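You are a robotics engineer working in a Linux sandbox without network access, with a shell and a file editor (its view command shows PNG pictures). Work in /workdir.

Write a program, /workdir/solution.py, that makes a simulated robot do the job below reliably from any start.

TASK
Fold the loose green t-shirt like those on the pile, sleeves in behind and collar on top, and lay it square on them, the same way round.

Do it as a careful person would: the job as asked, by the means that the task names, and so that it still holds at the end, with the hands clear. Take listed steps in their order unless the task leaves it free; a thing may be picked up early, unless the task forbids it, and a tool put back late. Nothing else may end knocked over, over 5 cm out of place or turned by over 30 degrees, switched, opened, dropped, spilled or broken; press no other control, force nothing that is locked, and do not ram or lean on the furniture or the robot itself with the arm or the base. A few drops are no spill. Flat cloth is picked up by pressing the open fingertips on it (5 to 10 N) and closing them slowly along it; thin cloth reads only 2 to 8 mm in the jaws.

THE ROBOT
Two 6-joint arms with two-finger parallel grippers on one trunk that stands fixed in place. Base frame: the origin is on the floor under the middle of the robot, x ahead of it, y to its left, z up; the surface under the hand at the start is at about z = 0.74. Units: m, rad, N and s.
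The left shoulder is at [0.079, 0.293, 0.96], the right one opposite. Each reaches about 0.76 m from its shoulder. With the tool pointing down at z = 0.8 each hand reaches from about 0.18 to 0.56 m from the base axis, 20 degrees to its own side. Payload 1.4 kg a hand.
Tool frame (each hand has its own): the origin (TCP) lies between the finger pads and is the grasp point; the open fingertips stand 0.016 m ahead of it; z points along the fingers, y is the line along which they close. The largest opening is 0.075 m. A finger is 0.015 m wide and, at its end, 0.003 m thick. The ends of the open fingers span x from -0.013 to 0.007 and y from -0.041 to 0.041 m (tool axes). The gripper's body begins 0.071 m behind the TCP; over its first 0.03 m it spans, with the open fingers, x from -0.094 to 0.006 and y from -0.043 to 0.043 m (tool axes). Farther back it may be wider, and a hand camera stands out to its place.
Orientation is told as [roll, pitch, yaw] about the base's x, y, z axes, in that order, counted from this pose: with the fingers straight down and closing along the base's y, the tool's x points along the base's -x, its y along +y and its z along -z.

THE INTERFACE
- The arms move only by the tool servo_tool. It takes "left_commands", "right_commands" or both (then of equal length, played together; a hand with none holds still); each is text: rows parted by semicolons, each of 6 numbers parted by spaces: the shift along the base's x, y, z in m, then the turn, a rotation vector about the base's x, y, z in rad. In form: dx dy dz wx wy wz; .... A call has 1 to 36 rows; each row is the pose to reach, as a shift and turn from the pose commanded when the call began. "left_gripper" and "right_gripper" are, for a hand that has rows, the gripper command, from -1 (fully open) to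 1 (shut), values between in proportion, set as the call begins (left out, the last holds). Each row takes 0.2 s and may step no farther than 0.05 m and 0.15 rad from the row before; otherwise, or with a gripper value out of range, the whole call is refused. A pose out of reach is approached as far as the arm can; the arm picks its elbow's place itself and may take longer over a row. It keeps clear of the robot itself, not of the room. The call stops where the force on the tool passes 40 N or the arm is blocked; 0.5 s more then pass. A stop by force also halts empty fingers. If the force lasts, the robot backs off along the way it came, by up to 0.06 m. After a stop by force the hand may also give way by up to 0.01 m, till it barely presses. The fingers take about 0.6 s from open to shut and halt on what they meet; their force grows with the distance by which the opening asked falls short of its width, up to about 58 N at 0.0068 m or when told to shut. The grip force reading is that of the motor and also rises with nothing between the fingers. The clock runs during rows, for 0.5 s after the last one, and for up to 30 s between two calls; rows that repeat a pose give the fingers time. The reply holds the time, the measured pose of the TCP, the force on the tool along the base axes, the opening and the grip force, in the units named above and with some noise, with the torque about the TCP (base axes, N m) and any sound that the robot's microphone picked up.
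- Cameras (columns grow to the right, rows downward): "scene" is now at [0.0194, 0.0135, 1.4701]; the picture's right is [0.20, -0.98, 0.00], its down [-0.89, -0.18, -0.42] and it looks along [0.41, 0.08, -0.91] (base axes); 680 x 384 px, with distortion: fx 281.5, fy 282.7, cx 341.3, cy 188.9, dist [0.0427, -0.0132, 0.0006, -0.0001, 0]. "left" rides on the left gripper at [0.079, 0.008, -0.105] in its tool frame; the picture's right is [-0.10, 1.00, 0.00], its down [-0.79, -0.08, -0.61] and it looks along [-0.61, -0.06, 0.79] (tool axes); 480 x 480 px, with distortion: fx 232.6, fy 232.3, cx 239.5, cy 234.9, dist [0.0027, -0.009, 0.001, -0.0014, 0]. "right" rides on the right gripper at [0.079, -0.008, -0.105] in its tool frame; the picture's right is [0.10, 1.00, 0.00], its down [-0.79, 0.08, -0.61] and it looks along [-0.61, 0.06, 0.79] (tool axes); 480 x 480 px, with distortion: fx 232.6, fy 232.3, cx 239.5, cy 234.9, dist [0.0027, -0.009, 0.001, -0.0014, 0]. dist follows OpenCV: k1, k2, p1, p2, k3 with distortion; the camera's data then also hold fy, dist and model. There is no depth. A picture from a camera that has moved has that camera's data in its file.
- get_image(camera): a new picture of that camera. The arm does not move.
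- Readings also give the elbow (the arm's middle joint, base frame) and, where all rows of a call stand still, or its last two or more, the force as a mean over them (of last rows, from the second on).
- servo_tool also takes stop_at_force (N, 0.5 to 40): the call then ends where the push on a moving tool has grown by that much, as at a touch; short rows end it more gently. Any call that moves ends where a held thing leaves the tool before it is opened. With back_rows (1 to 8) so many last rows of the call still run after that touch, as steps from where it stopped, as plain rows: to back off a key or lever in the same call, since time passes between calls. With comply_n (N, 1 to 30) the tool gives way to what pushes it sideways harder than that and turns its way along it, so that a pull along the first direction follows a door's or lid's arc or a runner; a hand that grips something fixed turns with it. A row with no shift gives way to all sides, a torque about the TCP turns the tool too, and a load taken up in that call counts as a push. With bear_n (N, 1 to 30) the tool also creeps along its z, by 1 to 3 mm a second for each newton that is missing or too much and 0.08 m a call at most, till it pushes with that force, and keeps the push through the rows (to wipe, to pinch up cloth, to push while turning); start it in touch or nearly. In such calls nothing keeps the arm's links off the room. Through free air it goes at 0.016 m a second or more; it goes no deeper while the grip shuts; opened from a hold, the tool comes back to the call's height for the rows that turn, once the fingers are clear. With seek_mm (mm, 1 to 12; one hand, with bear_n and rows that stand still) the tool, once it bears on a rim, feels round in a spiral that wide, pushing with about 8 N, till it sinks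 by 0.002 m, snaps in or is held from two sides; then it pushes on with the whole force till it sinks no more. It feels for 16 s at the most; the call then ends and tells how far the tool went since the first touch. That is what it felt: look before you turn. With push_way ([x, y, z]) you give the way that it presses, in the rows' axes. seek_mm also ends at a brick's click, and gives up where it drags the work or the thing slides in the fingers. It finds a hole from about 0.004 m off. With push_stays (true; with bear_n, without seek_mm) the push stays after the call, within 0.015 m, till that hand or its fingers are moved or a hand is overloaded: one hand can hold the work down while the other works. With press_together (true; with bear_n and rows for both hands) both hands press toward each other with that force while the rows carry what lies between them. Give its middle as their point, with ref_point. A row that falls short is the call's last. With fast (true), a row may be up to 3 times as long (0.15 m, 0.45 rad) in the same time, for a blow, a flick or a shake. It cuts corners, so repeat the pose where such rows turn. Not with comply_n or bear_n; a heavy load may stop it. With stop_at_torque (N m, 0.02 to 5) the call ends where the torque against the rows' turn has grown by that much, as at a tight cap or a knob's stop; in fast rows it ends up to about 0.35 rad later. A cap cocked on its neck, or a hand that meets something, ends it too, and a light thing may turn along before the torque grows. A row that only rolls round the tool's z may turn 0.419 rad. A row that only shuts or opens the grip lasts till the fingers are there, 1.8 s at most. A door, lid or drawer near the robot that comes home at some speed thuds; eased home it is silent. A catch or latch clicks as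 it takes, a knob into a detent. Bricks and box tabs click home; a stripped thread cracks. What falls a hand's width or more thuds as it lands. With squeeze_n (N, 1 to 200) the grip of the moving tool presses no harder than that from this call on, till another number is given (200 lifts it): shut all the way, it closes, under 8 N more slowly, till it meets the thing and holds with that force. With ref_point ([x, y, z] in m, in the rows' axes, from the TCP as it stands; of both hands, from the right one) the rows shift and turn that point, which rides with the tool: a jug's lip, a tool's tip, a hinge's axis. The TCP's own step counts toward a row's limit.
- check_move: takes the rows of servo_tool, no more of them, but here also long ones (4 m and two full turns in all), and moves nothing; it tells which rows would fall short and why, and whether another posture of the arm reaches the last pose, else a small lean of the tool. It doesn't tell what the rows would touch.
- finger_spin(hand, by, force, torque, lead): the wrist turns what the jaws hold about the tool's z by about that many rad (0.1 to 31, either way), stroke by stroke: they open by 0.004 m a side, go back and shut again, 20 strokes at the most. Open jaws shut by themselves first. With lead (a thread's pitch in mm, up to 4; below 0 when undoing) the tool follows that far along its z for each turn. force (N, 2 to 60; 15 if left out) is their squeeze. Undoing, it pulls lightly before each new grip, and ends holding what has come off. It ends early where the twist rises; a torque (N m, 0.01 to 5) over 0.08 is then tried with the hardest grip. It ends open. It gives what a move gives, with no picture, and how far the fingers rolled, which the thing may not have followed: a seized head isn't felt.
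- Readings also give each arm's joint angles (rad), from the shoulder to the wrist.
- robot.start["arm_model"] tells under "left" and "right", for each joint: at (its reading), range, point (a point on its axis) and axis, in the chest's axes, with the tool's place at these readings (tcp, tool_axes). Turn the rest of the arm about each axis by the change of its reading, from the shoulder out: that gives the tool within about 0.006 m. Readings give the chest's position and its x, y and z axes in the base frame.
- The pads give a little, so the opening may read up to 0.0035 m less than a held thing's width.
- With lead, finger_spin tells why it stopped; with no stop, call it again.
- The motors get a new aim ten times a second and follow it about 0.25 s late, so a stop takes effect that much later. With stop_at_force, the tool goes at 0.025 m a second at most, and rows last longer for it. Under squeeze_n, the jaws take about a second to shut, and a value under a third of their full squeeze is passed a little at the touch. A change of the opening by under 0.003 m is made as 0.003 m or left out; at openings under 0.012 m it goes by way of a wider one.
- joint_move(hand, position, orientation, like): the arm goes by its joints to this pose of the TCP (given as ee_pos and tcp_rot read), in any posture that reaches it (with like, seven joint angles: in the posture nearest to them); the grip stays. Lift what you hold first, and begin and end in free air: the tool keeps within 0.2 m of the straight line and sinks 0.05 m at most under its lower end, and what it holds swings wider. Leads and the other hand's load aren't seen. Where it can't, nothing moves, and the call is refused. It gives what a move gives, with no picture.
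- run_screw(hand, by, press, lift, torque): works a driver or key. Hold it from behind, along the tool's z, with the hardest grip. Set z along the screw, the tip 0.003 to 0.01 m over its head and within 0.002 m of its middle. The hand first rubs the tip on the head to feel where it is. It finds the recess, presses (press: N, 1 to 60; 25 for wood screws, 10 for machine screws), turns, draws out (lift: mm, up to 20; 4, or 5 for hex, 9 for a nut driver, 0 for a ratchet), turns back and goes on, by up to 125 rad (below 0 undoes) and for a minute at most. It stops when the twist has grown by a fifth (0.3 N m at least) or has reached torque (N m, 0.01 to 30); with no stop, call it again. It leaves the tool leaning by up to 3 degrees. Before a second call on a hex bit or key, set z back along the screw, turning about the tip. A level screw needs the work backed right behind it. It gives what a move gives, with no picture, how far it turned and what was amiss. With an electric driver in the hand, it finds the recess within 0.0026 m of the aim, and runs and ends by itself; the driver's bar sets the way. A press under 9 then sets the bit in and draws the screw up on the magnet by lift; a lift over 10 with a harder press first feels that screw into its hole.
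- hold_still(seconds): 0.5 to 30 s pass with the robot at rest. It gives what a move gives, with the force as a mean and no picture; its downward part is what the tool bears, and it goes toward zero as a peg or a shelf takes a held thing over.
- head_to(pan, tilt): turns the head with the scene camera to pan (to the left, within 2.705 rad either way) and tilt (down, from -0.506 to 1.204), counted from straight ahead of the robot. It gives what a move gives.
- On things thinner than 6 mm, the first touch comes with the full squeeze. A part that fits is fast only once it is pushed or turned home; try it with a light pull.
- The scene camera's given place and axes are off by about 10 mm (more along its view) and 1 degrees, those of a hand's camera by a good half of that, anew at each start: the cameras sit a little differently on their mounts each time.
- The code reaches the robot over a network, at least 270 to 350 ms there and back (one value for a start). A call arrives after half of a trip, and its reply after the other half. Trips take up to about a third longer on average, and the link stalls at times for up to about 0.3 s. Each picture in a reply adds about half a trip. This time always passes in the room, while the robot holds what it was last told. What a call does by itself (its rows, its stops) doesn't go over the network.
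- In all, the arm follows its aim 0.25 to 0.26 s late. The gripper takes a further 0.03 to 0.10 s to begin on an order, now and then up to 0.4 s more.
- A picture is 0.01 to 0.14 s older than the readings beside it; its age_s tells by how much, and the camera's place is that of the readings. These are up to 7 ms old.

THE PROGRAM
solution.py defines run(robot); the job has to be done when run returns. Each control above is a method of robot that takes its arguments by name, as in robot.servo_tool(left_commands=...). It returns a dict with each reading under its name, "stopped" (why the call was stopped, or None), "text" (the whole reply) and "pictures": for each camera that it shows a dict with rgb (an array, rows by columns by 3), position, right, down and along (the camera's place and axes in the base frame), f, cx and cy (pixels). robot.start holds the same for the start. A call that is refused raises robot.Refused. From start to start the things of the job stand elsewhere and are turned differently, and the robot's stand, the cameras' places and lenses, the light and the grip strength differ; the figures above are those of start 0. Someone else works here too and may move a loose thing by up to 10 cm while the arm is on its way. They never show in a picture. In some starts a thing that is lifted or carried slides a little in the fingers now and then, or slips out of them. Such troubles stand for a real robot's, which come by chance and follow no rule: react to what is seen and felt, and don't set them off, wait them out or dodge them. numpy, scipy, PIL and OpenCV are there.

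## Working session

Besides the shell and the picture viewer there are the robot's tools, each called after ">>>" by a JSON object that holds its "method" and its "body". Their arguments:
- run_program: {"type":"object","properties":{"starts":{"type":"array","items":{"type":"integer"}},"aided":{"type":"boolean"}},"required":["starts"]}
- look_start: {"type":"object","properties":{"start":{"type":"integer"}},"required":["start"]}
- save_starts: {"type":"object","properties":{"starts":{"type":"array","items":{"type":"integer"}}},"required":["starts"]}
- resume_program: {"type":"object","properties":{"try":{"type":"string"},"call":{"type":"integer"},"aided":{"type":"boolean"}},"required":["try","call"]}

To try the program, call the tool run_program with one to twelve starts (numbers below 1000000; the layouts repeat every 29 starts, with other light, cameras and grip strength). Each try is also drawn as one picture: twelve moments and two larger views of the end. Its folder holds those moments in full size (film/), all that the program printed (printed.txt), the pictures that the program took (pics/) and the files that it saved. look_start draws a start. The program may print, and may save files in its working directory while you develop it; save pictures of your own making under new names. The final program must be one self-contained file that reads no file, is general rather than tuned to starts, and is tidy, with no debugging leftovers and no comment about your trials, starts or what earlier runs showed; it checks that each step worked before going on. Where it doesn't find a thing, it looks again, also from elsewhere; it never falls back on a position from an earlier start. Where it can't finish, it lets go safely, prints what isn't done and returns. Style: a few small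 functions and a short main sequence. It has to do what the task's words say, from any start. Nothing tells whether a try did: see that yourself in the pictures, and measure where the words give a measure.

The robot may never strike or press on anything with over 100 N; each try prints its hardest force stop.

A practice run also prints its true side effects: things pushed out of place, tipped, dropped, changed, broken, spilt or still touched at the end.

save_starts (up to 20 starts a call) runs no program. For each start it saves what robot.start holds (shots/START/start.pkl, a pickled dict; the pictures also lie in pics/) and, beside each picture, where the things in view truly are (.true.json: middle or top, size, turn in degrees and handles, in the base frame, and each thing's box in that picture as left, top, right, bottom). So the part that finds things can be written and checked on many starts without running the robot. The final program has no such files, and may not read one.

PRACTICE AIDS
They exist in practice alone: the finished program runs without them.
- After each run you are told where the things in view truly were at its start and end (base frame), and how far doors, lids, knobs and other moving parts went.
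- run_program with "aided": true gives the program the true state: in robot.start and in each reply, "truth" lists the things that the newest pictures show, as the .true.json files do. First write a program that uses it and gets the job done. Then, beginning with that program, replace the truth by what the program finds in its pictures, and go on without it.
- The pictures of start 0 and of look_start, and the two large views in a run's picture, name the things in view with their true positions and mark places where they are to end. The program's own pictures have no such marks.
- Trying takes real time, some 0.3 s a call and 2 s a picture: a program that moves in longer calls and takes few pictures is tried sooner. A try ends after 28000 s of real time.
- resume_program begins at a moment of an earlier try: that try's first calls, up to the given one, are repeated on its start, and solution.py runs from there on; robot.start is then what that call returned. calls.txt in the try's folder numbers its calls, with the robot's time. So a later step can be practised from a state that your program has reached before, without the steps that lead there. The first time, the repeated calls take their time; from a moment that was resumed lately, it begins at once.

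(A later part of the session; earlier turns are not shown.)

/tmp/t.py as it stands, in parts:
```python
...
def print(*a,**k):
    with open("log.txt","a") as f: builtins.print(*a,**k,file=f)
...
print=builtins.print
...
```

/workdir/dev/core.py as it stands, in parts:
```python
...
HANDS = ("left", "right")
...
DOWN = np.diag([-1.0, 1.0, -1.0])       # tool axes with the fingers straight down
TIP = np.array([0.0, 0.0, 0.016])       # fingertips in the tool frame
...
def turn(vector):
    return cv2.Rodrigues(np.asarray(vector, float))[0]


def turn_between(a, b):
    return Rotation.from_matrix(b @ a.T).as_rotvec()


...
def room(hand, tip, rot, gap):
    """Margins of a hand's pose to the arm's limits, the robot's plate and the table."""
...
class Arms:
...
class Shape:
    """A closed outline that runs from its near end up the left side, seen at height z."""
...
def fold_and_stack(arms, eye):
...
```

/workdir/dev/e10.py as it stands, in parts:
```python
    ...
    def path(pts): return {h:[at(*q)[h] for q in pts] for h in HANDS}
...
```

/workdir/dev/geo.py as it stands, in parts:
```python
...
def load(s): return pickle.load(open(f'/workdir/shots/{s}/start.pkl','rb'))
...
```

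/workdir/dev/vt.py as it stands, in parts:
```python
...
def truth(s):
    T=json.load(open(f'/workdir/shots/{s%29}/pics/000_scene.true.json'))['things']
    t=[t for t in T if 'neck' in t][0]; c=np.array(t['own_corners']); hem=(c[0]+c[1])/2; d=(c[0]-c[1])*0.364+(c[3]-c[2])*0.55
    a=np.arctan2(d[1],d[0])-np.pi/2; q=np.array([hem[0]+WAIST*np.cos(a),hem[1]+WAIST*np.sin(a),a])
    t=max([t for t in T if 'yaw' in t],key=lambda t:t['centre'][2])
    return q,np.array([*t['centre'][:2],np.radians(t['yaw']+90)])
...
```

```bash
cd /workdir; cat > dev/ks.py <<'E'
"""kinematic dry run of core for all layouts"""
import sys,pickle; sys.path.insert(0,'/workdir/dev')
import core
from core import *
import vt, time
class R:
    class Refused(Exception): pass
    def __init__(s,n):
        s.start={k:v for k,v in pickle.load(open(f'/workdir/shots/{n}/start.pkl','rb')).items() if k!='pictures'}
        s.st=dict(s.start); s.t=0; s.calls=[]; s.gap={h:0.075 for h in HANDS}
    def servo_tool(s,**k):
        rec={}
        for h in HANDS:
            if h+'_commands' not in k: continue
            rows=np.array([[float(x) for x in r.split()] for r in k[h+'_commands'].split(';')])
            assert len(rows)<=36
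            p0=np.array(s.st[h+'_ee_pos']); R0=Rotation.from_euler('xyz',s.st[h+'_tcp_rot']).as_matrix()@DOWN
            if h+'_gripper' in k: s.gap[h]=max((1-k[h+'_gripper'])*0.03825-0.002,0)
            pp,RR=p0,R0; out=[]
            for r in rows:
                p=p0+r[:3]; Rn=turn(r[3:])@R0
                assert np.linalg.norm(p-pp)<=0.05,(h,p,pp); assert np.linalg.norm(turn_between(RR,Rn))<=0.15
                pp,RR=p,Rn; out.append((p+Rn@TIP,Rn,room(h,p+Rn@TIP,Rn,s.gap[h])))
            s.st[h+'_ee_pos']=pp; s.st[h+'_tcp_rot']=Rotation.from_matrix(RR@DOWN.T).as_euler('xyz')
            s.st[h+'_force']=[0,0,9]; s.st[h+'_finger_gap']=0.007; rec[h]=out
        s.t+=0.2*len(rows)+0.9
        s.calls.append(([f.name for f in __import__('traceback').extract_stack()[3:-1]],rec,k))
        return {**s.st,'stopped':None}
    def hold_still(s,**k): return {**s.st,'stopped':None}
class E:
    def __init__(s,n): s.n=n
    def survey(s): return vt.truth(s.n)
    def find(s,shape,guess,**k): return np.array(guess)
    def moved(s,*a): return False
    def look(s,*a): pass
def dry(n):
    r=R(n); fold_and_stack(Arms(r),E(n)); return r
if __name__=='__main__':
  for n in map(int,sys.argv[1:]) if sys.argv[1:] else range(29):
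    t=time.time(); r=dry(n); msg=[]
    for i,(st,rec,k) in enumerate(r.calls):
        for h,out in rec.items():
            m=np.array([o[2] for o in out]); j=np.unravel_index(m.argmin(),m.shape)
            if m.min()<-0.004: msg.append(f"{i}:{'/'.join(x for x in st if x not in('play','move','fold_and_stack','dry'))}:{h[0]} c{j[1]} {m.min()*1000:.0f}")
    print(n,'t',round(r.t),'calls',len(r.calls),'cpu',round(time.time()-t,1),msg)
E
python3 dev/ks.py
```

```text
0 t 121 calls 40 cpu 1.4 ['34:fold_onto_pile:l c6 -5', '35:withdraw:l c4 -4', '36:pat:r c6 -7']
1 t 122 calls 40 cpu 1.5 []
2 t 120 calls 40 cpu 1.5 []
3 t 127 calls 41 cpu 1.4 []
4 t 122 calls 40 cpu 1.0 []
5 t 122 calls 40 cpu 0.8 []
6 t 122 calls 40 cpu 0.7 []
7 t 121 calls 40 cpu 0.9 []
8 t 120 calls 40 cpu 1.4 []
9 t 120 calls 40 cpu 1.1 []
10 t 124 calls 40 cpu 1.2 []
11 t 120 calls 40 cpu 0.7 ['33:fold_onto_pile:l c10 -11', '34:fold_onto_pile:l c6 -5']
12 t 124 calls 40 cpu 1.2 []
13 t 124 calls 41 cpu 0.9 ['35:fold_onto_pile:l c6 -5']
14 t 129 calls 41 cpu 1.2 ['33:fold_onto_pile:l c0 -6', '34:fold_onto_pile:l c0 -10']
15 t 125 calls 40 cpu 0.7 []
16 t 123 calls 40 cpu 0.9 []
17 t 126 calls 40 cpu 0.7 []
18 t 120 calls 40 cpu 0.7 ['34:fold_onto_pile:l c6 -5', '36:pat:r c6 -7']
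19 t 126 calls 41 cpu 0.9 []
20 t 122 calls 40 cpu 0.7 []
21 t 119 calls 40 cpu 0.5 ['34:fold_onto_pile:l c6 -5']
22 t 121 calls 40 cpu 0.6 ['2:slide:r c9 -4']
23 t 122 calls 40 cpu 0.9 []
24 t 126 calls 41 cpu 0.7 []
25 t 121 calls 40 cpu 0.6 []
26 t 118 calls 40 cpu 0.6 ['34:fold_onto_pile:l c6 -5']
27 t 120 calls 40 cpu 0.6 []
28 t 126 calls 41 cpu 0.7 []
```

```bash
cd /workdir; cat > dev/wrap.py <<'E'

# ================= dev wrapper
import builtins, traceback, time
def log(*a):
    with open("log.txt","a") as f: builtins.print(*a,file=f)
IDS={(0.3486, 0.1844, 0.9528): 0, (0.3435, 0.2609, 0.9836): 1, (0.326, 0.2796, 0.9526): 2, (0.3074, 0.2465, 0.9525): 3, (0.3115, 0.1188, 0.9528): 4, (0.3294, 0.2203, 1.0072): 5, (0.3039, 0.1378, 1.0176): 6, (0.3533, 0.1776, 0.9526): 7, (0.3831, 0.2195, 0.9524): 8, (0.2953, 0.1531, 1.0129): 9, (0.3478, 0.1896, 0.9524): 10, (0.2831, 0.1764, 1.0275): 11, (0.342, 0.2852, 0.9819): 12, (0.2704, 0.0393, 0.9528): 13, (0.3264, 0.0708, 0.953): 14, (0.3485, 0.1852, 0.9526): 15, (0.3411, 0.1979, 0.9526): 16, (0.3576, 0.1674, 0.9527): 17, (0.3085, 0.1278, 0.9526): 18, (0.3151, 0.1133, 0.9524): 19, (0.317, 0.2345, 0.9887): 20, (0.3482, 0.2869, 0.9863): 21, (0.2961, 0.1538, 1.0042): 22, (0.3122, 0.1148, 0.9938): 23, (0.2838, 0.1757, 1.0113): 24, (0.2947, 0.1568, 0.9745): 25, (0.299, 0.148, 0.9758): 26, (0.3518, 0.1753, 0.9528): 27, (0.3545, 0.1768, 0.9525): 28}
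def which(robot): return IDS.get(tuple(robot.start["left_ee_pos"]),-1)
def where(): return "/".join(f.name for f in traceback.extract_stack()[:-2] if f.name not in ("play","move","fold_and_stack","run","<module>","main","core_run","look","<listcomp>") and f.filename==where.__code__.co_filename)
class Proxy:
    def __init__(s,r): s.r=r; s.start=r.start; s.Refused=r.Refused; s.n=0; s.st=dict(r.start)
    def __getattr__(s,name):
        def call(**k):
            s.n+=1
            try: rep=getattr(s.r,name)(**k)
            except s.r.Refused as e: log(s.n,name,"REFUSED",e); raise
            line=f"{s.n} {name[:5]} {where()} t={rep.get('time_s')} {rep.get('stopped') or ''}"
            for h in HANDS:
                if h+"_commands" in k:
                    rows=k[h+"_commands"].split(";"); last=np.array(rows[-1].split(),float)
                    R=lambda st:Rotation.from_euler("xyz",st[h+"_tcp_rot"]).as_matrix()@DOWN
                    e=np.array(rep[h+"_ee_pos"])-s.st[h+"_ee_pos"]-last[:3]; w=turn_between(turn(last[3:])@R(s.st),R(rep))
                    line+=f" | {h[0]} n{len(rows)} {(rep[h+'_ee_pos']+R(rep)@TIP).round(3)} e{(e*1000).round().astype(int)} w{np.degrees(w).round().astype(int)} F{rep[h+'_force']} gap {rep[h+'_finger_gap']}"
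            s.st.update(rep); log(line)
            for l in rep["text"].split("\n"):
                if name=="servo_tool" and not l.startswith(("time_s","left_","right_","chest","head pan","left joints","right joints")): log("      >>",l)
            if name=="get_image":
                for t in rep.get("truth",[]):
                    if "neck" in t:
                        if t.get("own_corners")!=getattr(s,"lt",None) or 1: log("   truth",{k:v for k,v in t.items() if k not in("name","corners","box")})
            return rep
        return call
_fit=Shape.fit
def fit(self,*a,**k):
    pose,seen=_fit(self,*a,**k)
    log("   fit",[n for n,v in globals().items() if v is self],pose[:2].round(4),np.degrees(pose[2]).round(1),"seen",round(float(seen),2)); return pose,seen
Shape.fit=fit
core_run=run
def run(robot):
    global START
    START=which(robot); log("start",START)
    if "variant" in globals(): variant(START)
    try: core_run(Proxy(robot))
    except Exception: log(traceback.format_exc()); raise
E
cat > dev/mk.sh <<'E'
#!/bin/bash
cd /workdir; cat dev/core.py dev/wrap.py "$@" > solution.py; python3 -c "import solution"
E
chmod +x dev/mk.sh; dev/mk.sh
```

```text
(no output)
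```

>>> {"method": "run_program", "body": {"starts": [2,7,0,19], "aided": true}}

```text
start 2: the program ran to its end; ended at 40 s after 25 calls; force stops 0; side effects: none; picture: runs/017_start2/film.png
truly, at the start (base frame, m): green t-shirt middle [0.479, 0.176, 0.742], its own corners (two of the hem, then the upper outer ends) [[0.191, 0.311, 0.742], [0.255, -0.049, 0.743], [0.652, -0.072, 0.743], [0.556, 0.469, 0.743]], the middle of its top edge [0.7, 0.216, 0.742], 100% lying open; folded green t-shirt middle [0.428, -0.303, 0.771], turned -77.0 degrees; folded green t-shirt middle [0.421, -0.299, 0.75], turned -79.0 degrees
truly, at the end (base frame, m): green t-shirt middle [0.505, 0.142, 0.744], its own corners (two of the hem, then the upper outer ends) [[0.241, -0.002, 0.742], [0.578, -0.138, 0.745], [0.74, 0.047, 0.741], [0.342, 0.394, 0.742]], the middle of its top edge [0.62, 0.309, 0.742], 93% lying open; folded green t-shirt middle [0.428, -0.303, 0.771], turned -77.0 degrees; folded green t-shirt middle [0.421, -0.299, 0.75], turned -79.0 degrees
The shirt is not folded on the pile: the shirt does not lie as it should.

start 7: the program ran to its end; ended at 43 s after 25 calls; force stops 0; side effects: none; picture: runs/017_start7/film.png
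truly, at the start (base frame, m): green t-shirt middle [0.555, 0.085, 0.742], its own corners (two of the hem, then the upper outer ends) [[0.284, 0.251, 0.742], [0.307, -0.113, 0.743], [0.699, -0.181, 0.743], [0.664, 0.367, 0.743]], the middle of its top edge [0.779, 0.099, 0.742], 100% lying open; folded green t-shirt middle [0.423, -0.335, 0.771], turned -77.0 degrees; folded green t-shirt middle [0.416, -0.331, 0.75], turned -80.0 degrees
truly, at the end (base frame, m): green t-shirt middle [0.574, 0.083, 0.746], its own corners (two of the hem, then the upper outer ends) [[0.297, 0.03, 0.742], [0.625, -0.126, 0.744], [0.754, -0.11, 0.742], [0.525, 0.377, 0.743]], the middle of its top edge [0.739, 0.181, 0.742], 82% lying open; folded green t-shirt middle [0.423, -0.335, 0.771], turned -77.0 degrees; folded green t-shirt middle [0.416, -0.331, 0.75], turned -80.0 degrees
The shirt is not folded on the pile: the shirt does not lie as it should.

start 0: the program ran to its end; ended at 142 s after 59 calls; force stops 0; side effects: none; picture: runs/017_start0/film.png
truly, at the start (base frame, m): green t-shirt middle [0.451, 0.04, 0.742], its own corners (two of the hem, then the upper outer ends) [[0.183, 0.209, 0.742], [0.201, -0.155, 0.743], [0.591, -0.227, 0.743], [0.564, 0.321, 0.743]], the middle of its top edge [0.675, 0.052, 0.742], 100% lying open; folded green t-shirt middle [0.274, -0.411, 0.771], turned -86.0 degrees; folded green t-shirt middle [0.268, -0.406, 0.75], turned -88.0 degrees
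truly, at the end (base frame, m): green t-shirt middle [0.316, -0.421, 0.787], its own corners (two of the hem, then the upper outer ends) [[0.399, -0.336, 0.766], [0.406, -0.532, 0.744], [0.402, -0.469, 0.781], [0.393, -0.373, 0.783]], the middle of its top edge [0.414, -0.423, 0.746], 32% lying open; folded green t-shirt middle [0.274, -0.412, 0.771], turned -86.0 degrees; folded green t-shirt middle [0.268, -0.406, 0.75], turned -88.0 degrees
The shirt is not folded on the pile: a hand could not reach its place.

start 19: the program ran to its end; ended at 40 s after 25 calls; force stops 0; side effects: none; picture: runs/017_start19/film.png
truly, at the start (base frame, m): green t-shirt middle [0.456, 0.066, 0.742], its own corners (two of the hem, then the upper outer ends) [[0.189, 0.238, 0.742], [0.204, -0.127, 0.743], [0.594, -0.203, 0.743], [0.571, 0.346, 0.743]], the middle of its top edge [0.68, 0.075, 0.742], 100% lying open; folded green t-shirt middle [0.378, -0.414, 0.771], turned -111.0 degrees; folded green t-shirt middle [0.374, -0.406, 0.75], turned -114.0 degrees
truly, at the end (base frame, m): green t-shirt middle [0.534, 0.048, 0.748], its own corners (two of the hem, then the upper outer ends) [[0.277, -0.016, 0.742], [0.617, -0.127, 0.75], [0.642, -0.164, 0.747], [0.508, 0.331, 0.742]], the middle of its top edge [0.681, 0.106, 0.742], 68% lying open; folded green t-shirt middle [0.378, -0.414, 0.771], turned -111.0 degrees; folded green t-shirt middle [0.374, -0.406, 0.75], turned -114.0 degrees
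The shirt is not folded on the pile: the shirt does not lie as it should.
```

```bash
cd /workdir; cut -c1-330 runs/017_start7/log.txt | head -40; cut -c1-330 runs/017_start0/log.txt
```

```text
start 7
1 servo withdraw t=3.6  | l n14 [0.269 0.55  0.92 ] e[-1  0  0] w[0 0 0] F[-2.1, -1.8, -0.8] gap 0.0751 | r n14 [ 0.249 -0.621  0.949] e[-1 -1 -1] w[0 0 0] F[0.1, 3.0, -0.6] gap 0.0751
2 head_ survey t=5.5 
3 get_i survey t=None 
   truth {'centre': [0.555, 0.085, 0.742], 'top_z': 0.748, 'own_corners': [[0.284, 0.251, 0.742], [0.307, -0.113, 0.743], [0.699, -0.181, 0.743], [0.664, 0.367, 0.743]], 'lies_open': 1.0, 'neck': [0.779, 0.099, 0.742]}
4 head_ survey t=7.7 
5 get_i survey t=None 
   truth {'centre': [0.555, 0.085, 0.742], 'top_z': 0.748, 'own_corners': [[0.284, 0.251, 0.742], [0.307, -0.113, 0.743], [0.699, -0.181, 0.743], [0.664, 0.367, 0.743]], 'lies_open': 1.0, 'neck': [0.779, 0.099, 0.742]}
6 head_ survey t=10.4 
7 get_i survey t=None 
   truth {'centre': [0.555, 0.085, 0.742], 'top_z': 0.748, 'own_corners': [[0.284, 0.251, 0.742], [0.307, -0.113, 0.743], [0.699, -0.181, 0.743], [0.664, 0.367, 0.743]], 'lies_open': 1.0, 'neck': [0.779, 0.099, 0.742]}
8 head_ survey t=12.7 
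9 get_i survey t=None 
   truth {'centre': [0.555, 0.085, 0.742], 'top_z': 0.748, 'own_corners': [[0.284, 0.251, 0.742], [0.307, -0.113, 0.743], [0.699, -0.181, 0.743], [0.664, 0.367, 0.743]], 'lies_open': 1.0, 'neck': [0.779, 0.099, 0.742]}
   fit ['FLAT'] [0.5224 0.0954] 2.7 seen 0.68
10 get_i survey/find t=None 
   truth {'centre': [0.555, 0.085, 0.742], 'top_z': 0.748, 'own_corners': [[0.284, 0.251, 0.742], [0.307, -0.113, 0.743], [0.699, -0.181, 0.743], [0.664, 0.367, 0.743]], 'lies_open': 1.0, 'neck': [0.779, 0.099, 0.742]}
   fit ['FLAT'] [0.5409 0.0833] 3.6 seen 1.0
   fit ['PILE'] [ 0.4221 -0.335 ] 13.4 seen 1.0
11 servo slide/hover t=18.4  | l n15 [0.639 0.316 0.778] e[2 1 2] w[0 0 0] F[-3.0, 0.7, 1.6] gap 0.0025 | r n15 [ 0.341 -0.077  0.778] e[1 3 3] w[0 0 0] F[-0.2, -0.3, 0.8] gap 0.0011
12 get_i slide/hover/moved t=None 
   truth {'centre': [0.555, 0.085, 0.742], 'top_z': 0.748, 'own_corners': [[0.284, 0.251, 0.742], [0.307, -0.113, 0.743], [0.699, -0.181, 0.743], [0.664, 0.367, 0.743]], 'lies_open': 1.0, 'neck': [0.779, 0.099, 0.742]}
   fit ['FLAT'] [0.5405 0.0809] 3.3 seen 0.76
13 servo slide t=20.9  | l n3 [0.635 0.314 0.749] e[-1  0 -1] w[0 0 0] F[4.9, 0.3, 3.8] gap 0.002 | r n3 [ 0.341 -0.081  0.75 ] e[ 1 -2  0] w[0 0 0] F[-1.2, -0.8, 0.4] gap 0.0011
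14 servo slide/press t=23.0  | l n6 [0.635 0.315 0.748] e[ 0  0 -1] w[0 0 0] F[3.1, 0.8, 5.2] gap 0.002 | r n6 [ 0.342 -0.081  0.742] e[ 0  1 -8] w[0 0 0] F[-0.2, 0.8, 6.9] gap 0.0011
15 servo slide t=29.4  | l n27 [0.281 0.271 0.741] e[29  9 -7] w[ 3 -6  1] F[2.8, 5.8, 10.7] gap 0.0016 | r n27 [ 0.611 -0.081  0.743] e[ 2 -3  1] w[-1  0  0] F[2.5, 0.3, 6.2] gap 0.0011
16 servo withdraw t=32.5  | l n11 [0.241 0.541 0.921] e[-27  -9   1] w[ 2  6 -1] F[-1.6, -2.2, -1.0] gap 0.002 | r n11 [ 0.278 -0.325  0.892] e[-2  4 -8] w[ 1 -1  0] F[1.4, 1.2, 0.3] gap 0.0011
17 get_i find t=None 
   truth {'centre': [0.574, 0.083, 0.746], 'top_z': 0.777, 'own_corners': [[0.297, 0.03, 0.742], [0.625, -0.126, 0.744], [0.754, -0.11, 0.742], [0.525, 0.377, 0.743]], 'lies_open': 0.82, 'neck': [0.739, 0.181, 0.742]}
   fit ['FLAT'] [0.5757 0.1584] 62.6 seen 0.27
18 head_ find t=34.5 
19 get_i find t=None 
   truth {'centre': [0.574, 0.083, 0.746], 'top_z': 0.777, 'own_corners': [[0.297, 0.03, 0.742], [0.625, -0.126, 0.744], [0.754, -0.11, 0.742], [0.525, 0.377, 0.743]], 'lies_open': 0.82, 'neck': [0.739, 0.181, 0.742]}
   fit ['FLAT'] [0.5766 0.1577] 62.3 seen 0.26
20 head_ find t=36.9 
21 get_i find t=None 
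   truth {'centre': [0.574, 0.083, 0.746], 'top_z': 0.777, 'own_corners': [[0.297, 0.03, 0.742], [0.625, -0.126, 0.744], [0.754, -0.11, 0.742], [0.525, 0.377, 0.743]], 'lies_open': 0.82, 'neck': [0.739, 0.181, 0.742]}
   fit ['FLAT'] [0.5784 0.1564] 62.0 seen 0.27
22 head_ find t=39.7 
23 get_i find t=None 
start 0
1 servo withdraw t=3.1  | l n12 [0.27  0.55  0.921] e[0 0 1] w[0 0 0] F[-1.7, -2.3, -0.7] gap 0.0751 | r n12 [ 0.248 -0.622  0.95 ] e[-2 -2  0] w[0 0 0] F[-1.2, 2.6, -1.0] gap 0.0751
2 head_ survey t=4.7 
3 get_i survey t=None 
   truth {'centre': [0.451, 0.04, 0.742], 'top_z': 0.748, 'own_corners': [[0.183, 0.209, 0.742], [0.201, -0.155, 0.743], [0.591, -0.227, 0.743], [0.564, 0.321, 0.743]], 'lies_open': 1.0, 'neck': [0.675, 0.052, 0.742]}
4 head_ survey t=7.0 
5 get_i survey t=None 
   truth {'centre': [0.451, 0.04, 0.742], 'top_z': 0.748, 'own_corners': [[0.183, 0.209, 0.742], [0.201, -0.155, 0.743], [0.591, -0.227, 0.743], [0.564, 0.321, 0.743]], 'lies_open': 1.0, 'neck': [0.675, 0.052, 0.742]}
6 head_ survey t=9.7 
7 get_i survey t=None 
   truth {'centre': [0.451, 0.04, 0.742], 'top_z': 0.748, 'own_corners': [[0.183, 0.209, 0.742], [0.201, -0.155, 0.743], [0.591, -0.227, 0.743], [0.564, 0.321, 0.743]], 'lies_open': 1.0, 'neck': [0.675, 0.052, 0.742]}
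8 head_ survey t=11.9 
9 get_i survey t=None 
   truth {'centre': [0.451, 0.04, 0.742], 'top_z': 0.748, 'own_corners': [[0.183, 0.209, 0.742], [0.201, -0.155, 0.743], [0.591, -0.227, 0.743], [0.564, 0.321, 0.743]], 'lies_open': 1.0, 'neck': [0.675, 0.052, 0.742]}
   fit ['FLAT'] [0.4299 0.0538] 4.3 seen 0.73
10 get_i survey/find t=None 
   truth {'centre': [0.451, 0.04, 0.742], 'top_z': 0.748, 'own_corners': [[0.183, 0.209, 0.742], [0.201, -0.155, 0.743], [0.591, -0.227, 0.743], [0.564, 0.321, 0.743]], 'lies_open': 1.0, 'neck': [0.675, 0.052, 0.742]}
   fit ['FLAT'] [0.4397 0.0406] 2.8 seen 1.0
   fit ['PILE'] [ 0.2746 -0.4091] 4.8 seen 0.76
11 servo slide/hover t=17.2  | l n14 [0.538 0.27  0.774] e[-1 -1 -1] w[0 0 0] F[2.6, -1.0, -0.1] gap 0.0022 | r n14 [ 0.237 -0.119  0.774] e[-1  1 -1] w[0 0 0] F[-0.4, -0.2, 0.5] gap 0.003
12 get_i slide/hover/moved t=None 
   truth {'centre': [0.451, 0.04, 0.742], 'top_z': 0.748, 'own_corners': [[0.183, 0.209, 0.742], [0.201, -0.155, 0.743], [0.591, -0.227, 0.743], [0.564, 0.321, 0.743]], 'lies_open': 1.0, 'neck': [0.675, 0.052, 0.742]}
   fit ['FLAT'] [0.4396 0.0395] 3.0 seen 0.88
13 servo slide t=18.8  | l n1 [0.538 0.271 0.75 ] e[ 0  0 -1] w[0 0 0] F[-4.0, 0.3, 0.5] gap 0.0022 | r n1 [ 0.239 -0.119  0.751] e[1 0 1] w[0 0 0] F[-1.6, -1.8, 1.7] gap 0.003
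14 servo slide/press t=21.4  | l n6 [0.538 0.271 0.741] e[-1  0 -8] w[0 0 0] F[4.3, -0.1, 5.4] gap 0.0022 | r n6 [ 0.239 -0.118  0.743] e[ 0  1 -8] w[0 0 0] F[-0.1, -1.3, 9.2] gap 0.0019
15 servo slide t=27.5  | l n26 [0.26 0.26 0.74] e[ 8 -1 -1] w[-1 -1  0] F[1.8, 2.6, 7.4] gap 0.0022 | r n26 [ 0.614 -0.078  0.732] e[  5   0 -11] w[ 0 -1 -1] F[-1.0, -0.2, 14.6] gap 0.0019
16 servo withdraw t=30.6  | l n11 [0.263 0.552 0.919] e[-6  2 -1] w[2 0 0] F[-1.4, -3.5, -0.9] gap 0.0022 | r n11 [ 0.274 -0.33   0.885] e[ -5   0 -15] w[1 1 0] F[-0.4, 0.8, -2.1] gap 0.0019
17 get_i find t=None 
   truth {'centre': [0.449, 0.115, 0.743], 'top_z': 0.762, 'own_corners': [[0.195, -0.05, 0.742], [0.533, -0.185, 0.743], [0.75, 0.155, 0.742], [0.221, 0.295, 0.742]], 'lies_open': 1.0, 'neck': [0.511, 0.32, 0.742]}
   fit ['FLAT'] [0.4474 0.0915] 74.3 seen 0.66
18 servo fold_side/hover t=33.8  | l n9 [0.395 0.3   0.776] e[ 0 -1  1] w[ 0  0 -1] F[-0.5, 0.4, 0.7] gap 0.0651 | r n9 [ 0.288 -0.089  0.779] e[0 0 4] w[0 0 0] F[-0.6, 0.3, 1.5] gap 0.0651
19 get_i fold_side/hover/moved t=None 
   truth {'centre': [0.449, 0.115, 0.743], 'top_z': 0.762, 'own_corners': [[0.195, -0.05, 0.742], [0.533, -0.185, 0.743], [0.75, 0.155, 0.742], [0.221, 0.295, 0.742]], 'lies_open': 1.0, 'neck': [0.511, 0.32, 0.742]}
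   fit ['FLAT'] [0.4449 0.0913] 73.5 seen 0.66
20 servo fold_side/pinch t=35.5  | l n1 [0.394 0.303 0.749] e[0 1 0] w[0 0 0] F[-0.6, 0.0, 0.4] gap 0.0651 | r n1 [ 0.287 -0.09   0.749] e[-1 -1  0] w[0 0 0] F[-1.6, -1.5, 0.9] gap 0.0651
21 servo fold_side/pinch/press t=37.6  | l n6 [0.393 0.301 0.74 ] e[-1 -1 -9] w[0 0 0] F[1.1, 1.1, 10.8] gap 0.0651 | r n6 [ 0.287 -0.09   0.744] e[ 0  0 -6] w[0 0 0] F[0.5, -0.7, 9.9] gap 0.0651
22 servo fold_side/pinch t=43.5  | l n1 [0.392 0.299 0.739] e[-2 -2  0] w[-1  1  0] F[0.8, 0.1, 9.4] gap 0.0048 | r n1 [ 0.287 -0.092  0.742] e[ 0 -1 -1] w[0 0 0] F[-2.5, 0.4, 8.3] gap 0.0037
23 servo fold_side t=46.4  | l n10 [0.512 0.271 0.917] e[ 4  1 -2] w[ 0 -1  0] F[-4.5, 0.5, -0.6] gap 0.0048 | r n10 [ 0.403 -0.119  0.917] e[ 1  1 -2] w[ 0 -1  0] F[-3.3, -2.0, -0.6] gap 0.0037
24 servo fold_side t=49.8  | l n13 [0.365 0.312 0.753] e[-1  2 -2] w[0 0 0] F[3.4, -0.7, -0.7] gap 0.0048 | r n13 [ 0.26  -0.08   0.756] e[1 1 1] w[0 0 1] F[0.2, -0.4, 0.6] gap 0.0037
25 servo fold_side t=55.6  | l n1 [0.365 0.312 0.753] e[0 0 0] w[0 0 0] F[1.1, 0.0, 0.6] gap 0.027 | r n1 [ 0.26  -0.08   0.755] e[ 0 -1 -1] w[0 0 0] F[-0.4, 0.3, 1.2] gap 0.0266
26 servo fold_side/withdraw t=58.3  | l n9 [0.267 0.55  0.92 ] e[-3 -1  0] w[0 0 0] F[-1.5, -1.6, -0.7] gap 0.027 | r n9 [ 0.28  -0.331  0.9  ] e[ 0 -1  0] w[0 0 0] F[-1.7, 1.2, -1.1] gap 0.0266
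27 get_i find t=None 
   truth {'centre': [0.432, 0.125, 0.746], 'top_z': 0.78, 'own_corners': [[0.294, -0.096, 0.742], [0.488, -0.162, 0.753], [0.702, 0.182, 0.742], [0.465, 0.256, 0.741]], 'lies_open': 0.75, 'neck': [0.458, 0.34, 0.742]}
   fit ['HALF_DONE'] [0.399  0.1174] 74.4 seen 0.62
28 servo fold_side/hover t=62.0  | l n11 [0.556 0.269 0.778] e[3 0 3] w[ 0 -1 -1] F[-0.4, 0.3, 1.1] gap 0.0648 | r n11 [ 0.442 -0.12   0.777] e[0 0 2] w[0 0 0] F[-0.1, 1.2, 1.1] gap 0.0648
29 get_i fold_side/hover/moved t=None 
   truth {'centre': [0.432, 0.125, 0.746], 'top_z': 0.78, 'own_corners': [[0.294, -0.096, 0.742], [0.488, -0.162, 0.753], [0.702, 0.182, 0.742], [0.465, 0.256, 0.741]], 'lies_open': 0.75, 'neck': [0.458, 0.34, 0.742]}
   fit ['HALF_DONE'] [0.4001 0.1157] 75.0 seen 0.59
30 servo fold_side/pinch t=63.6  | l n1 [0.553 0.269 0.75 ] e[0 0 1] w[0 0 0] F[-0.5, -0.2, 0.1] gap 0.0648 | r n1 [ 0.442 -0.12   0.749] e[0 0 0] w[0 0 0] F[0.0, 0.5, 0.4] gap 0.0648
31 servo fold_side/pinch/press t=65.6  | l n6 [0.551 0.269 0.74 ] e[ -1   0 -10] w[0 0 0] F[2.9, 0.1, 10.3] gap 0.0648 | r n6 [ 0.441 -0.12   0.742] e[ 0  0 -7] w[0 0 0] F[-0.2, 0.3, 8.7] gap 0.0648
32 servo fold_side/pinch t=71.5  | l n1 [0.551 0.267 0.739] e[ 0 -2 -1] w[-1  0  0] F[-2.2, 0.5, 8.3] gap 0.0041 | r n1 [ 0.44  -0.122  0.74 ] e[-1 -2 -2] w[-1  0  0] F[-1.9, -0.1, 9.0] gap 0.0037
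33 servo fold_side t=74.5  | l n11 [0.402 0.314 0.909] e[  1   2 -10] w[1 0 0] F[2.5, 0.5, 0.4] gap 0.0041 | r n11 [ 0.294 -0.074  0.911] e[ 4  3 -8] w[1 0 0] F[0.6, 0.0, -0.8] gap 0.0037
34 servo fold_side t=78.0  | l n13 [0.543 0.274 0.758] e[-1  2  3] w[0 0 0] F[-5.4, -0.2, 0.5] gap 0.0041 | r n13 [ 0.43  -0.119  0.758] e[-2 -2  3] w[0 0 0] F[-2.1, -2.1, 0.9] gap 0.0037
35 servo fold_side t=79.3  | l n1 [0.543 0.275 0.759] e[1 0 0] w[0 0 0] F[-0.2, -0.3, 0.1] gap 0.0263 | r n1 [ 0.431 -0.118  0.758] e[1 1 0] w[0 0 0] F[-0.6, -0.6, 0.8] gap 0.0266
36 servo fold_side/withdraw t=82.5  | l n11 [0.269 0.551 0.916] e[-1  1 -4] w[0 0 0] F[-0.1, -0.5, 0.9] gap 0.0263 | r n11 [ 0.28  -0.331  0.899] e[ 0 -1 -1] w[ 0 -1  0] F[-0.3, -0.2, 0.0] gap 0.0266
37 get_i find t=None 
   truth {'centre': [0.419, 0.132, 0.748], 'top_z': 0.769, 'own_corners': [[0.295, -0.098, 0.742], [0.408, -0.128, 0.742], [0.429, 0.278, 0.745], [0.47, 0.249, 0.741]], 'lies_open': 0.56, 'neck': [0.478, 0.339, 0.742]}
   fit ['STRIP'] [0.4196 0.1233] 74.6 seen 0.76
38 servo slide/hover t=86.0  | l n10 [0.406 0.26  0.78 ] e[ 0 -1  5] w[0 0 0] F[-0.2, 0.8, 0.9] gap 0.0022 | r n10 [ 0.433 -0.016  0.777] e[0 0 2] w[0 0 0] F[0.4, -0.4, 1.0] gap 0.0011
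39 get_i slide/hover/moved t=None 
   truth {'centre': [0.419, 0.132, 0.748], 'top_z': 0.769, 'own_corners': [[0.295, -0.098, 0.742], [0.408, -0.128, 0.742], [0.429, 0.278, 0.745], [0.47, 0.249, 0.741]], 'lies_open': 0.56, 'neck': [0.478, 0.339, 0.742]}
   fit ['STRIP'] [0.4202 0.1236] 74.7 seen 0.71
40 servo slide t=87.6  | l n1 [0.406 0.261 0.751] e[ 0 -1  1] w[0 0 0] F[-0.1, -0.3, 1.3] gap 0.0022 | r n1 [ 0.434 -0.014  0.75 ] e[1 1 0] w[0 0 0] F[-1.1, -1.4, 0.7] gap 0.0011
41 servo slide/press t=89.7  | l n6 [0.406 0.261 0.742] e[ 0  0 -8] w[0 0 0] F[0.5, 0.0, 4.7] gap 0.0022 | r n6 [ 0.434 -0.014  0.745] e[-1  0 -6] w[0 0 0] F[0.6, -0.6, 5.4] gap 0.0011
42 servo slide t=93.3  | l n14 [0.574 0.092 0.746] e[-3  7  4] w[2 0 1] F[-3.3, 2.1, 5.0] gap 0.0022 | r n14 [ 0.352 -0.059  0.74 ] e[ 8  5 -4] w[ 1 -2  0] F[3.4, -0.4, 5.6] gap 0.0011
43 servo withdraw t=97.2  | l n15 [0.277 0.543 0.915] e[ 6 -7 -5] w[ 1 -2  0] F[-1.2, -1.6, -0.7] gap 0.0022 | r n15 [ 0.243 -0.626  0.947] e[-6 -6 -3] w[-1  1  0] F[-2.0, 3.4, -0.6] gap 0.0011
44 get_i find t=None 
   truth {'centre': [0.466, 0.027, 0.747], 'top_z': 0.768, 'own_corners': [[0.208, 0.015, 0.742], [0.237, -0.093, 0.741], [0.6, 0.087, 0.746], [0.593, 0.036, 0.741]], 'lies_open': 0.56, 'neck': [0.677, 0.079, 0.742]}
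   fit ['STRIP'] [0.4436 0.0202] 15.9 seen 0.83
   fit ['PILE'] [ 0.2746 -0.4091] 4.7 seen 0.76
45 servo fold_onto_pile/hover t=102.4  | l n19 [0.419 0.101 0.776] e[-3  2  1] w[0 0 0] F[-0.7, -0.1, 0.5] gap 0.0648 | r n19 [ 0.465 -0.059  0.778] e[-1  0  3] w[0 0 1] F[-1.7, -0.7, 1.4] gap 0.0644
46 get_i fold_onto_pile/hover/moved t=None 
   truth {'centre': [0.466, 0.027, 0.747], 'top_z': 0.768, 'own_corners': [[0.208, 0.015, 0.742], [0.237, -0.093, 0.741], [0.6, 0.087, 0.746], [0.593, 0.036, 0.741]], 'lies_open': 0.56, 'neck': [0.677, 0.079, 0.742]}
   fit ['STRIP'] [0.4436 0.02  ] 15.8 seen 0.68
47 servo fold_onto_pile/pinch t=104.0  | l n1 [0.421 0.099 0.753] e[0 0 2] w[0 0 0] F[-1.0, -0.1, 2.1] gap 0.0648 | r n1 [ 0.466 -0.059  0.751] e[ 1 -1  0] w[0 0 0] F[-0.9, 0.1, -0.1] gap 0.0644
48 servo fold_onto_pile/pinch/press t=106.0  | l n6 [0.421 0.096 0.745] e[ 0 -3 -8] w[-1  0  0] F[-2.4, 1.7, 10.0] gap 0.0648 | r n6 [ 0.465 -0.058  0.743] e[-1  1 -8] w[1 0 0] F[0.2, -1.0, 8.4] gap 0.0644
49 servo fold_onto_pile/pinch t=111.8  | l n1 [0.426 0.091 0.745] e[ 4 -4  0] w[-1 -1  0] F[0.4, 1.0, 9.6] gap 0.0067 | r n1 [ 0.465 -0.054  0.741] e[ 0  4 -2] w[1 0 0] F[-1.5, -2.2, 10.3] gap 0.0067
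50 servo fold_onto_pile t=114.5  | l n9 [0.416 0.106 1.033] e[-5  7 -7] w[2 1 0] F[-3.3, 1.0, -2.1] gap 0.0067 | r n9 [ 0.466 -0.064  1.03 ] e[ -1  -5 -10] w[-2 -1  0] F[-1.7, -0.3, -2.1] gap 0.0063
51 servo fold_onto_pile t=118.5  | l n15 [ 0.376 -0.315  1.029] e[-2  3  0] w[0 0 0] F[-1.0, -0.5, 1.1] gap 0.0067 | r n15 [ 0.39  -0.481  1.032] e[-1  0  3] w[1 0 0] F[-2.6, 1.6, -2.3] gap 0.0063
52 get_i fold_onto_pile/moved t=None 
   truth {'centre': [0.384, -0.415, 0.931], 'top_z': 1.055, 'own_corners': [[0.366, -0.35, 0.819], [0.375, -0.537, 0.819], [0.392, -0.472, 0.85], [0.377, -0.374, 0.848]], 'lies_open': 0.11, 'neck': [0.392, -0.43, 0.811]}
   fit ['PILE'] [ 0.3076 -0.4073] 4.6 seen 0.73
   fit ['PILE'] [ 0.3076 -0.4073] 4.6 seen 0.73
53 servo fold_onto_pile t=121.3  | l n7 [ 0.412 -0.317  1.027] e[ 1  0 -2] w[1 0 0] F[-3.1, 2.8, -0.6] gap 0.0067 | r n7 [ 0.424 -0.479  1.028] e[ 1  2 -1] w[0 0 0] F[-0.9, 1.1, -1.5] gap 0.0063
54 get_i fold_onto_pile/moved t=None 
   truth {'centre': [0.42, -0.415, 0.929], 'top_z': 1.053, 'own_corners': [[0.403, -0.351, 0.817], [0.41, -0.538, 0.818], [0.428, -0.473, 0.848], [0.411, -0.376, 0.846]], 'lies_open': 0.12, 'neck': [0.427, -0.43, 0.81]}
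   fit ['PILE'] [ 0.3102 -0.406 ] 6.4 seen 0.83
55 servo fold_onto_pile t=127.4  | l n23 [ 0.219 -0.338  0.811] e[ 7 -5  7] w[-2 -1  0] F[2.1, -1.7, 2.7] gap 0.0067 | r n23 [ 0.229 -0.498  0.803] e[ 5 -1  0] w[-1 -1 -1] F[0.4, 1.0, 0.8] gap 0.0063
56 servo fold_onto_pile t=128.7  | l n1 [ 0.217 -0.338  0.808] e[-2  1 -2] w[0 0 0] F[-0.7, 4.1, -0.2] gap 0.0266 | r n1 [ 0.228 -0.498  0.802] e[-1  0 -1] w[0 0 0] F[-0.1, 0.9, 1.2] gap 0.0263
57 servo withdraw t=133.8  | l n21 [0.265 0.551 0.918] e[-5  1 -2] w[-1  0  0] F[-1.2, -2.3, -0.3] gap 0.0266 | r n21 [ 0.248 -0.619  0.95 ] e[-2  1  0] w[-1  0  0] F[-1.5, 2.1, 0.5] gap 0.0263
58 get_i  t=None 
   truth {'centre': [0.317, -0.421, 0.788], 'top_z': 0.819, 'own_corners': [[0.399, -0.335, 0.766], [0.406, -0.532, 0.745], [0.402, -0.469, 0.781], [0.393, -0.372, 0.783]], 'lies_open': 0.32, 'neck': [0.415, -0.423, 0.746]}
59 servo pat t=141.3  | r n36 [ 0.23  -0.35   0.836] e[24 10 48] w[  1  -2 -31] F[9.3, 0.7, 4.7] gap 0.0611
      >> right hand out of reach, approached as far as the arm can: row 31 (row 31: the arm would meet the robot's body; short by 0.003 m and 0.087 rad)
```

View /workdir/runs/017_start7/film.png

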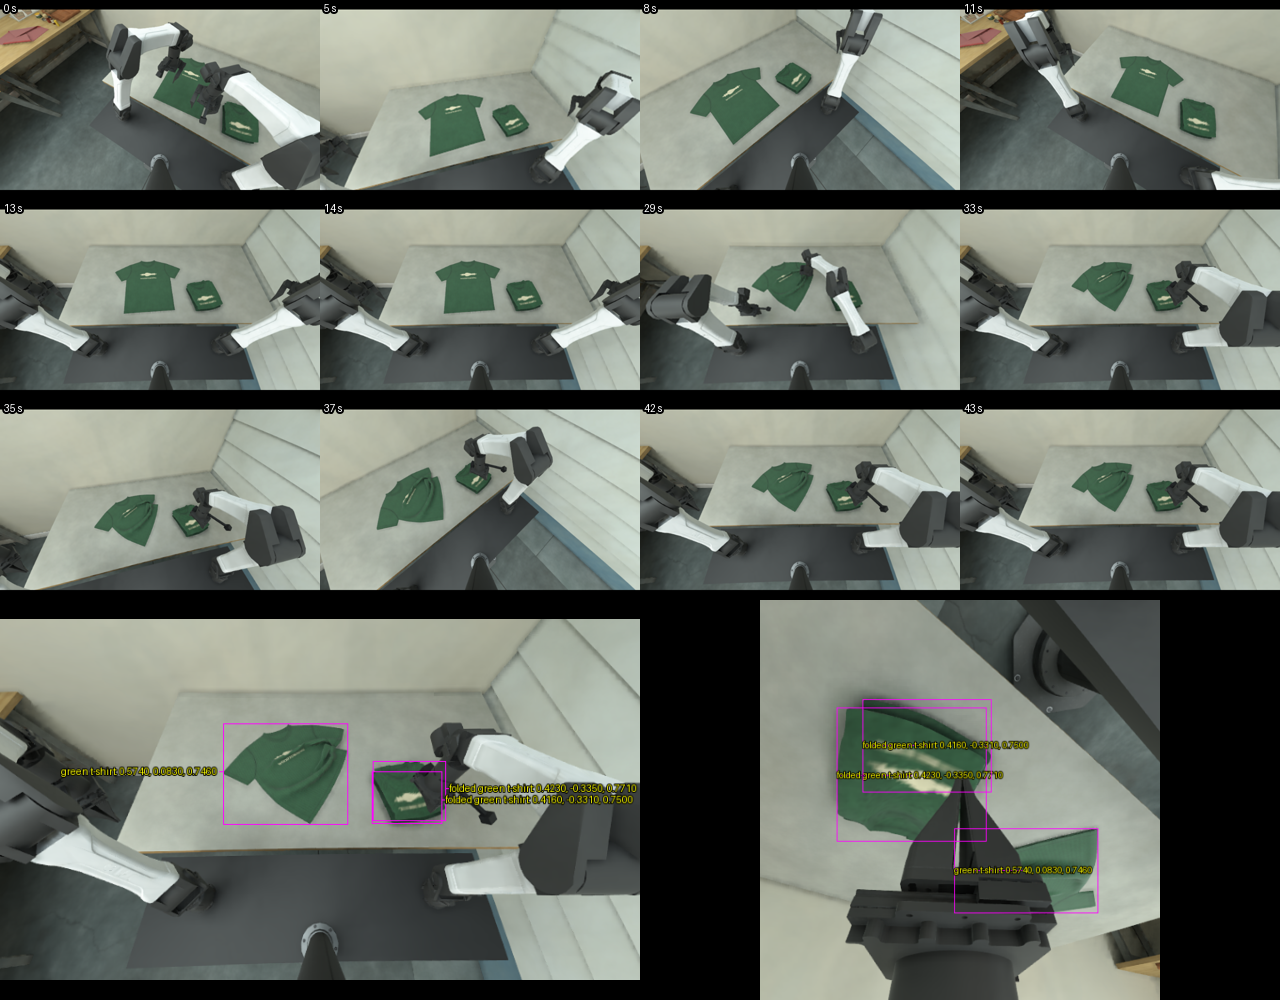

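```bash
cd /workdir; cat dev/e8.py | head -60; for s in 0 1 2 3 4 5; do grep -E "bear|slide|truth" runs/010_start$s/log.txt | head -6 | cut -c1-260; done; for s in 2 19; do sed -n '/^11 /,/^18 /p' runs/017_start$s/log.txt | cut -c1-250; done
```

```text
def look_R(h,cam_along,up=(0,0,1)):
    s=1 if h=="left" else -1
    right=np.array([-0.10*s,1.0,0]);down=np.array([-0.79,-0.08*s,-0.61]);al=np.array([-0.61,-0.06*s,0.79])
    C=np.array([right,down,al]).T; U,_,V=np.linalg.svd(C); C=U@V
    a=np.array(cam_along,float);a/=np.linalg.norm(a)
    r=np.cross(a,up);r/=np.linalg.norm(r); d=np.cross(a,r)
    return np.array([-r,-d,a]).T@C.T
def run(robot):
    b=Bot(robot); h="right"
    C=np.array([0.42,0.125,0.745]); a=np.radians(83)
    P=np.array([0.418,-0.345,0.781]); pa=np.radians(1); d,_=axes(pa)
    R=rot(a-np.pi/2)
    b.move({"left":[([0.25,0.42,0.86],rot(-1.0,0.6))],h:[([0.33,-0.1,0.88],R)]})
    pinch(b,{h:eased(h,C,R)},gap=0.06,force=7)
    b.move({h:[eased(h,C+0.03*UP,R),eased(h,C+0.12*UP,R)]},step=0.025,tag="lift")
    b.pic("left","right")
    b.move({h:[eased(h,C+0.30*UP,R)]},step=0.025,tag="lift")
    b.pic("left","right","scene")
    R=rot(pa-np.pi/2)
    b.move({h:[eased(h,np.array([0.45,-0.1,1.05]),rot(-0.8)),eased(h,P+0.125*d+0.245*UP,R)]},step=0.03,hold=3,tag="carry")
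    b.pic("right","scene")
    b.move({h:[eased(h,P+0.105*d+0.20*UP,R),eased(h,P+0.0*d+0.11*UP,R)]},step=0.02,tag="lay")
    b.pic("right")
    b.move({h:[eased(h,P-0.07*d+0.045*UP,R),eased(h,P-0.10*d+0.022*UP,R)]},step=0.02,tag="lay")
    b.still([h],1,grip=jaw(0.03))
    b.move({h:[(b.pose(h)[0]+0.1*UP,None)]})
    b.pic("right")
    b.move({h:PARK[h]})
    b.pic("scene")
11 servo slide/hover t=18.4  | l n16 [0.537 0.412 0.779] e[ 2 -1  4] w[0 0 0] F[-1.0, -0.1, 1.6] gap 0.0022 | r n16 [ 0.286 -0.013  0.771] e[ 1 -1 -4] w[0 0 0] F[0.1, 1.1, 1.0] gap 0.0022
12 get_i slide/hover/moved t=None 
   truth {'centre': [0.479, 0.176, 0.742], 'top_z': 0.748, 'own_corners': [[0.191, 0.311, 0.742], [0.255, -0.049, 0.743], [0.652, -0.072, 0.743], [0.556, 0.469, 0.743]], 'lies_open': 1.0, 'neck': [0.7, 0.216, 0.742]}
   fit ['FLAT'] [0.4662 0.171 ] 10.0 seen 0.8
13 servo slide t=20.0  | l n1 [0.535 0.413 0.747] e[ 0  0 -3] w[0 0 0] F[-4.4, -1.4, 0.1] gap 0.0022 | r n1 [ 0.285 -0.012  0.751] e[-1  0  0] w[0 0 0] F[-0.9, -0.7, 1.6] gap 0.0022
14 servo slide/press t=22.0  | l n6 [0.534 0.413 0.742] e[-1  0 -5] w[0 0 0] F[-2.6, -0.6, 5.1] gap 0.0022 | r n6 [ 0.285 -0.012  0.743] e[ 0  0 -8] w[0 0 0] F[-0.5, 0.6, 7.3] gap 0.0022
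15 servo slide t=27.0  | l n20 [0.25  0.271 0.742] e[0 0 0] w[0 0 0] F[-0.1, 0.3, 0.7] gap 0.0022 | r n20 [ 0.61  -0.069  0.75 ] e[ 0 -1  8] w[ 0  0 -1] F[3.3, 2.6, 5.7] gap 0.0023
16 servo withdraw t=30.1  | l n11 [0.27  0.552 0.922] e[0 2 2] w[0 0 1] F[-1.5, -2.0, -0.6] gap 0.0022 | r n11 [ 0.283 -0.328  0.894] e[ 3  2 -6] w[1 0 1] F[1.9, -1.2, 0.1] gap 0.0022
17 get_i find t=None 
   truth {'centre': [0.505, 0.142, 0.744], 'top_z': 0.783, 'own_corners': [[0.241, -0.002, 0.742], [0.578, -0.138, 0.745], [0.74, 0.047, 0.741], [0.342, 0.394, 0.742]], 'lies_open': 0.93, 'neck': [0.62, 0.309, 0.742]}
   fit ['FLAT'] [0.5113 0.1499] 65.0 seen 0.48
18 head_ find t=32.2 
11 servo slide/hover t=17.2  | l n14 [0.557 0.293 0.778] e[13  0  3] w[ 0 -3  0] F[-6.6, 0.3, 4.4] gap 0.0011 | r n14 [ 0.242 -0.095  0.779] e[4 0 4] w[0 0 0] F[-0.5, -0.9, -0.1] gap 0.0022
12 get_i slide/hover/moved t=None 
   truth {'centre': [0.456, 0.066, 0.742], 'top_z': 0.749, 'own_corners': [[0.189, 0.238, 0.742], [0.204, -0.127, 0.743], [0.594, -0.203, 0.742], [0.574, 0.344, 0.742]], 'lies_open': 1.0, 'neck': [0.68, 0.075, 0.742]}
   fit ['FLAT'] [0.4422 0.0629] 2.1 seen 0.78
13 servo slide t=19.0  | l n1 [0.531 0.293 0.746] e[-11   0  -4] w[0 2 0] F[-3.3, -0.6, 0.9] gap 0.0011 | r n1 [ 0.238 -0.094  0.75 ] e[0 0 0] w[0 0 0] F[-2.2, -1.6, 1.0] gap 0.0022
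14 servo slide/press t=21.0  | l n6 [0.53  0.293 0.74 ] e[-1  0 -6] w[0 1 0] F[-0.2, 0.0, 6.0] gap 0.0011 | r n6 [ 0.239 -0.094  0.744] e[ 1  0 -6] w[0 0 0] F[1.1, 0.0, 8.4] gap 0.0022
15 servo slide t=27.0  | l n26 [0.282 0.273 0.743] e[30 11  3] w[ 2 -6  2] F[4.5, 4.6, 3.9] gap 0.0006 | r n26 [ 0.608 -0.08   0.744] e[-1 -2  0] w[-1  0  0] F[-4.3, -2.0, 4.1] gap 0.0022
16 servo withdraw t=30.0  | l n11 [0.237 0.539 0.918] e[-31 -12  -2] w[ 2  7 -1] F[-2.1, -2.1, -1.3] gap 0.0011 | r n11 [ 0.282 -0.329  0.896] e[ 2  0 -4] w[ 1 -1  1] F[2.8, 0.0, 1.2] gap 0.0022
17 get_i find t=None 
   truth {'centre': [0.534, 0.048, 0.748], 'top_z': 0.786, 'own_corners': [[0.277, -0.016, 0.742], [0.617, -0.127, 0.75], [0.642, -0.164, 0.747], [0.508, 0.331, 0.742]], 'lies_open': 0.68, 'neck': [0.681, 0.106, 0.742]}
   fit ['FLAT'] [0.5419 0.1456] 69.4 seen 0.3
18 head_ find t=32.0 grep: runs/010_start0/log.txt: No such file or directory
grep: runs/010_start1/log.txt: No such file or directory
grep: runs/010_start2/log.txt: No such file or directory
grep: runs/010_start3/log.txt: No such file or directory
grep: runs/010_start4/log.txt: No such file or directory
grep: runs/010_start5/log.txt: No such file or directory
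```

```bash
cd /workdir; ls runs/017_start0/pics runs/017_start2/pics; cat dev/top.py dev/mont.py
```

```text
runs/017_start0/pics:
000_left.json
000_left.png
000_right.json
000_right.png
000_scene.json
000_scene.png
003_scene.json
003_scene.png
005_scene.json
005_scene.png
007_scene.json
007_scene.png
009_scene.json
009_scene.png
010_scene.json
010_scene.png
012_scene.json
012_scene.png
018_scene.json
018_scene.png
020_scene.json
020_scene.png
031_scene.json
031_scene.png
033_scene.json
033_scene.png
043_scene.json
043_scene.png
045_scene.json
045_scene.png
051_scene.json
051_scene.png
053_scene.json
053_scene.png
061_scene.json
061_scene.png
063_scene.json
063_scene.png
068_scene.json
068_scene.png

runs/017_start2/pics:
000_left.json
000_left.png
000_right.json
000_right.png
000_scene.json
000_scene.png
004_scene.json
004_scene.png
006_scene.json
006_scene.png
008_scene.json
008_scene.png
010_scene.json
010_scene.png
011_scene.json
011_scene.png
013_scene.json
013_scene.png
019_scene.json
019_scene.png
021_scene.json
021_scene.png
023_scene.json
023_scene.png
025_scene.json
025_scene.png
027_scene.json
027_scene.png
import sys,glob; sys.path.insert(0,'/workdir/dev')
from rect import *
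# top.py z x0 x1 y0 y1 res cols files...
z,x0,x1,y0,y1,res=map(float,sys.argv[1:7]); cols=int(sys.argv[7]); ims=[]
for f in sys.argv[8:]:
    im=topview(loadpic(f),z,x0,x1,y0,y1,res)
    im=(255*(im/255.)**0.8).astype(np.uint8)
    im=grid(im,x1,y1,res,0.1); cv2.putText(im,f.split('/')[-3][-14:]+' '+f.split('/')[-1][:5],(30,im.shape[0]-6),0,0.45,(0,0,255)); ims.append(im)
while len(ims)%cols: ims.append(ims[0]*0)
cv2.imwrite("/workdir/dev/m.png",np.vstack([np.hstack(ims[i:i+cols]) for i in range(0,len(ims),cols)])[:,:,::-1])
import sys,glob,cv2,numpy as np,os
# mont.py rundir pattern cols width [crop l t r b]
d,pat,cols,w=sys.argv[1],sys.argv[2],int(sys.argv[3]),int(sys.argv[4])
fs=sorted(sum([glob.glob(f"{d}/{p}") for p in pat.split(",")],[]))
ims=[]
for f in fs:
    im=cv2.imread(f)
    if len(sys.argv)>5:
        l,t,r,b=map(int,sys.argv[5:9]); im=im[t:b,l:r]
    im=cv2.resize(im,(w,int(w*im.shape[0]/im.shape[1])),interpolation=cv2.INTER_AREA if w<im.shape[1] else cv2.INTER_CUBIC)
    cv2.putText(im,os.path.basename(f)[:-4],(4,14),0,0.45,(0,0,255),1); ims.append(im)
H=max(i.shape[0] for i in ims)
ims=[np.pad(i,((0,H-i.shape[0]),(0,0),(0,0))) for i in ims]
while len(ims)%cols: ims.append(ims[0]*0)
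cv2.imwrite("/workdir/dev/m.png",np.vstack([np.hstack(ims[i:i+cols]) for i in range(0,len(ims),cols)]))
print(len(fs))
```

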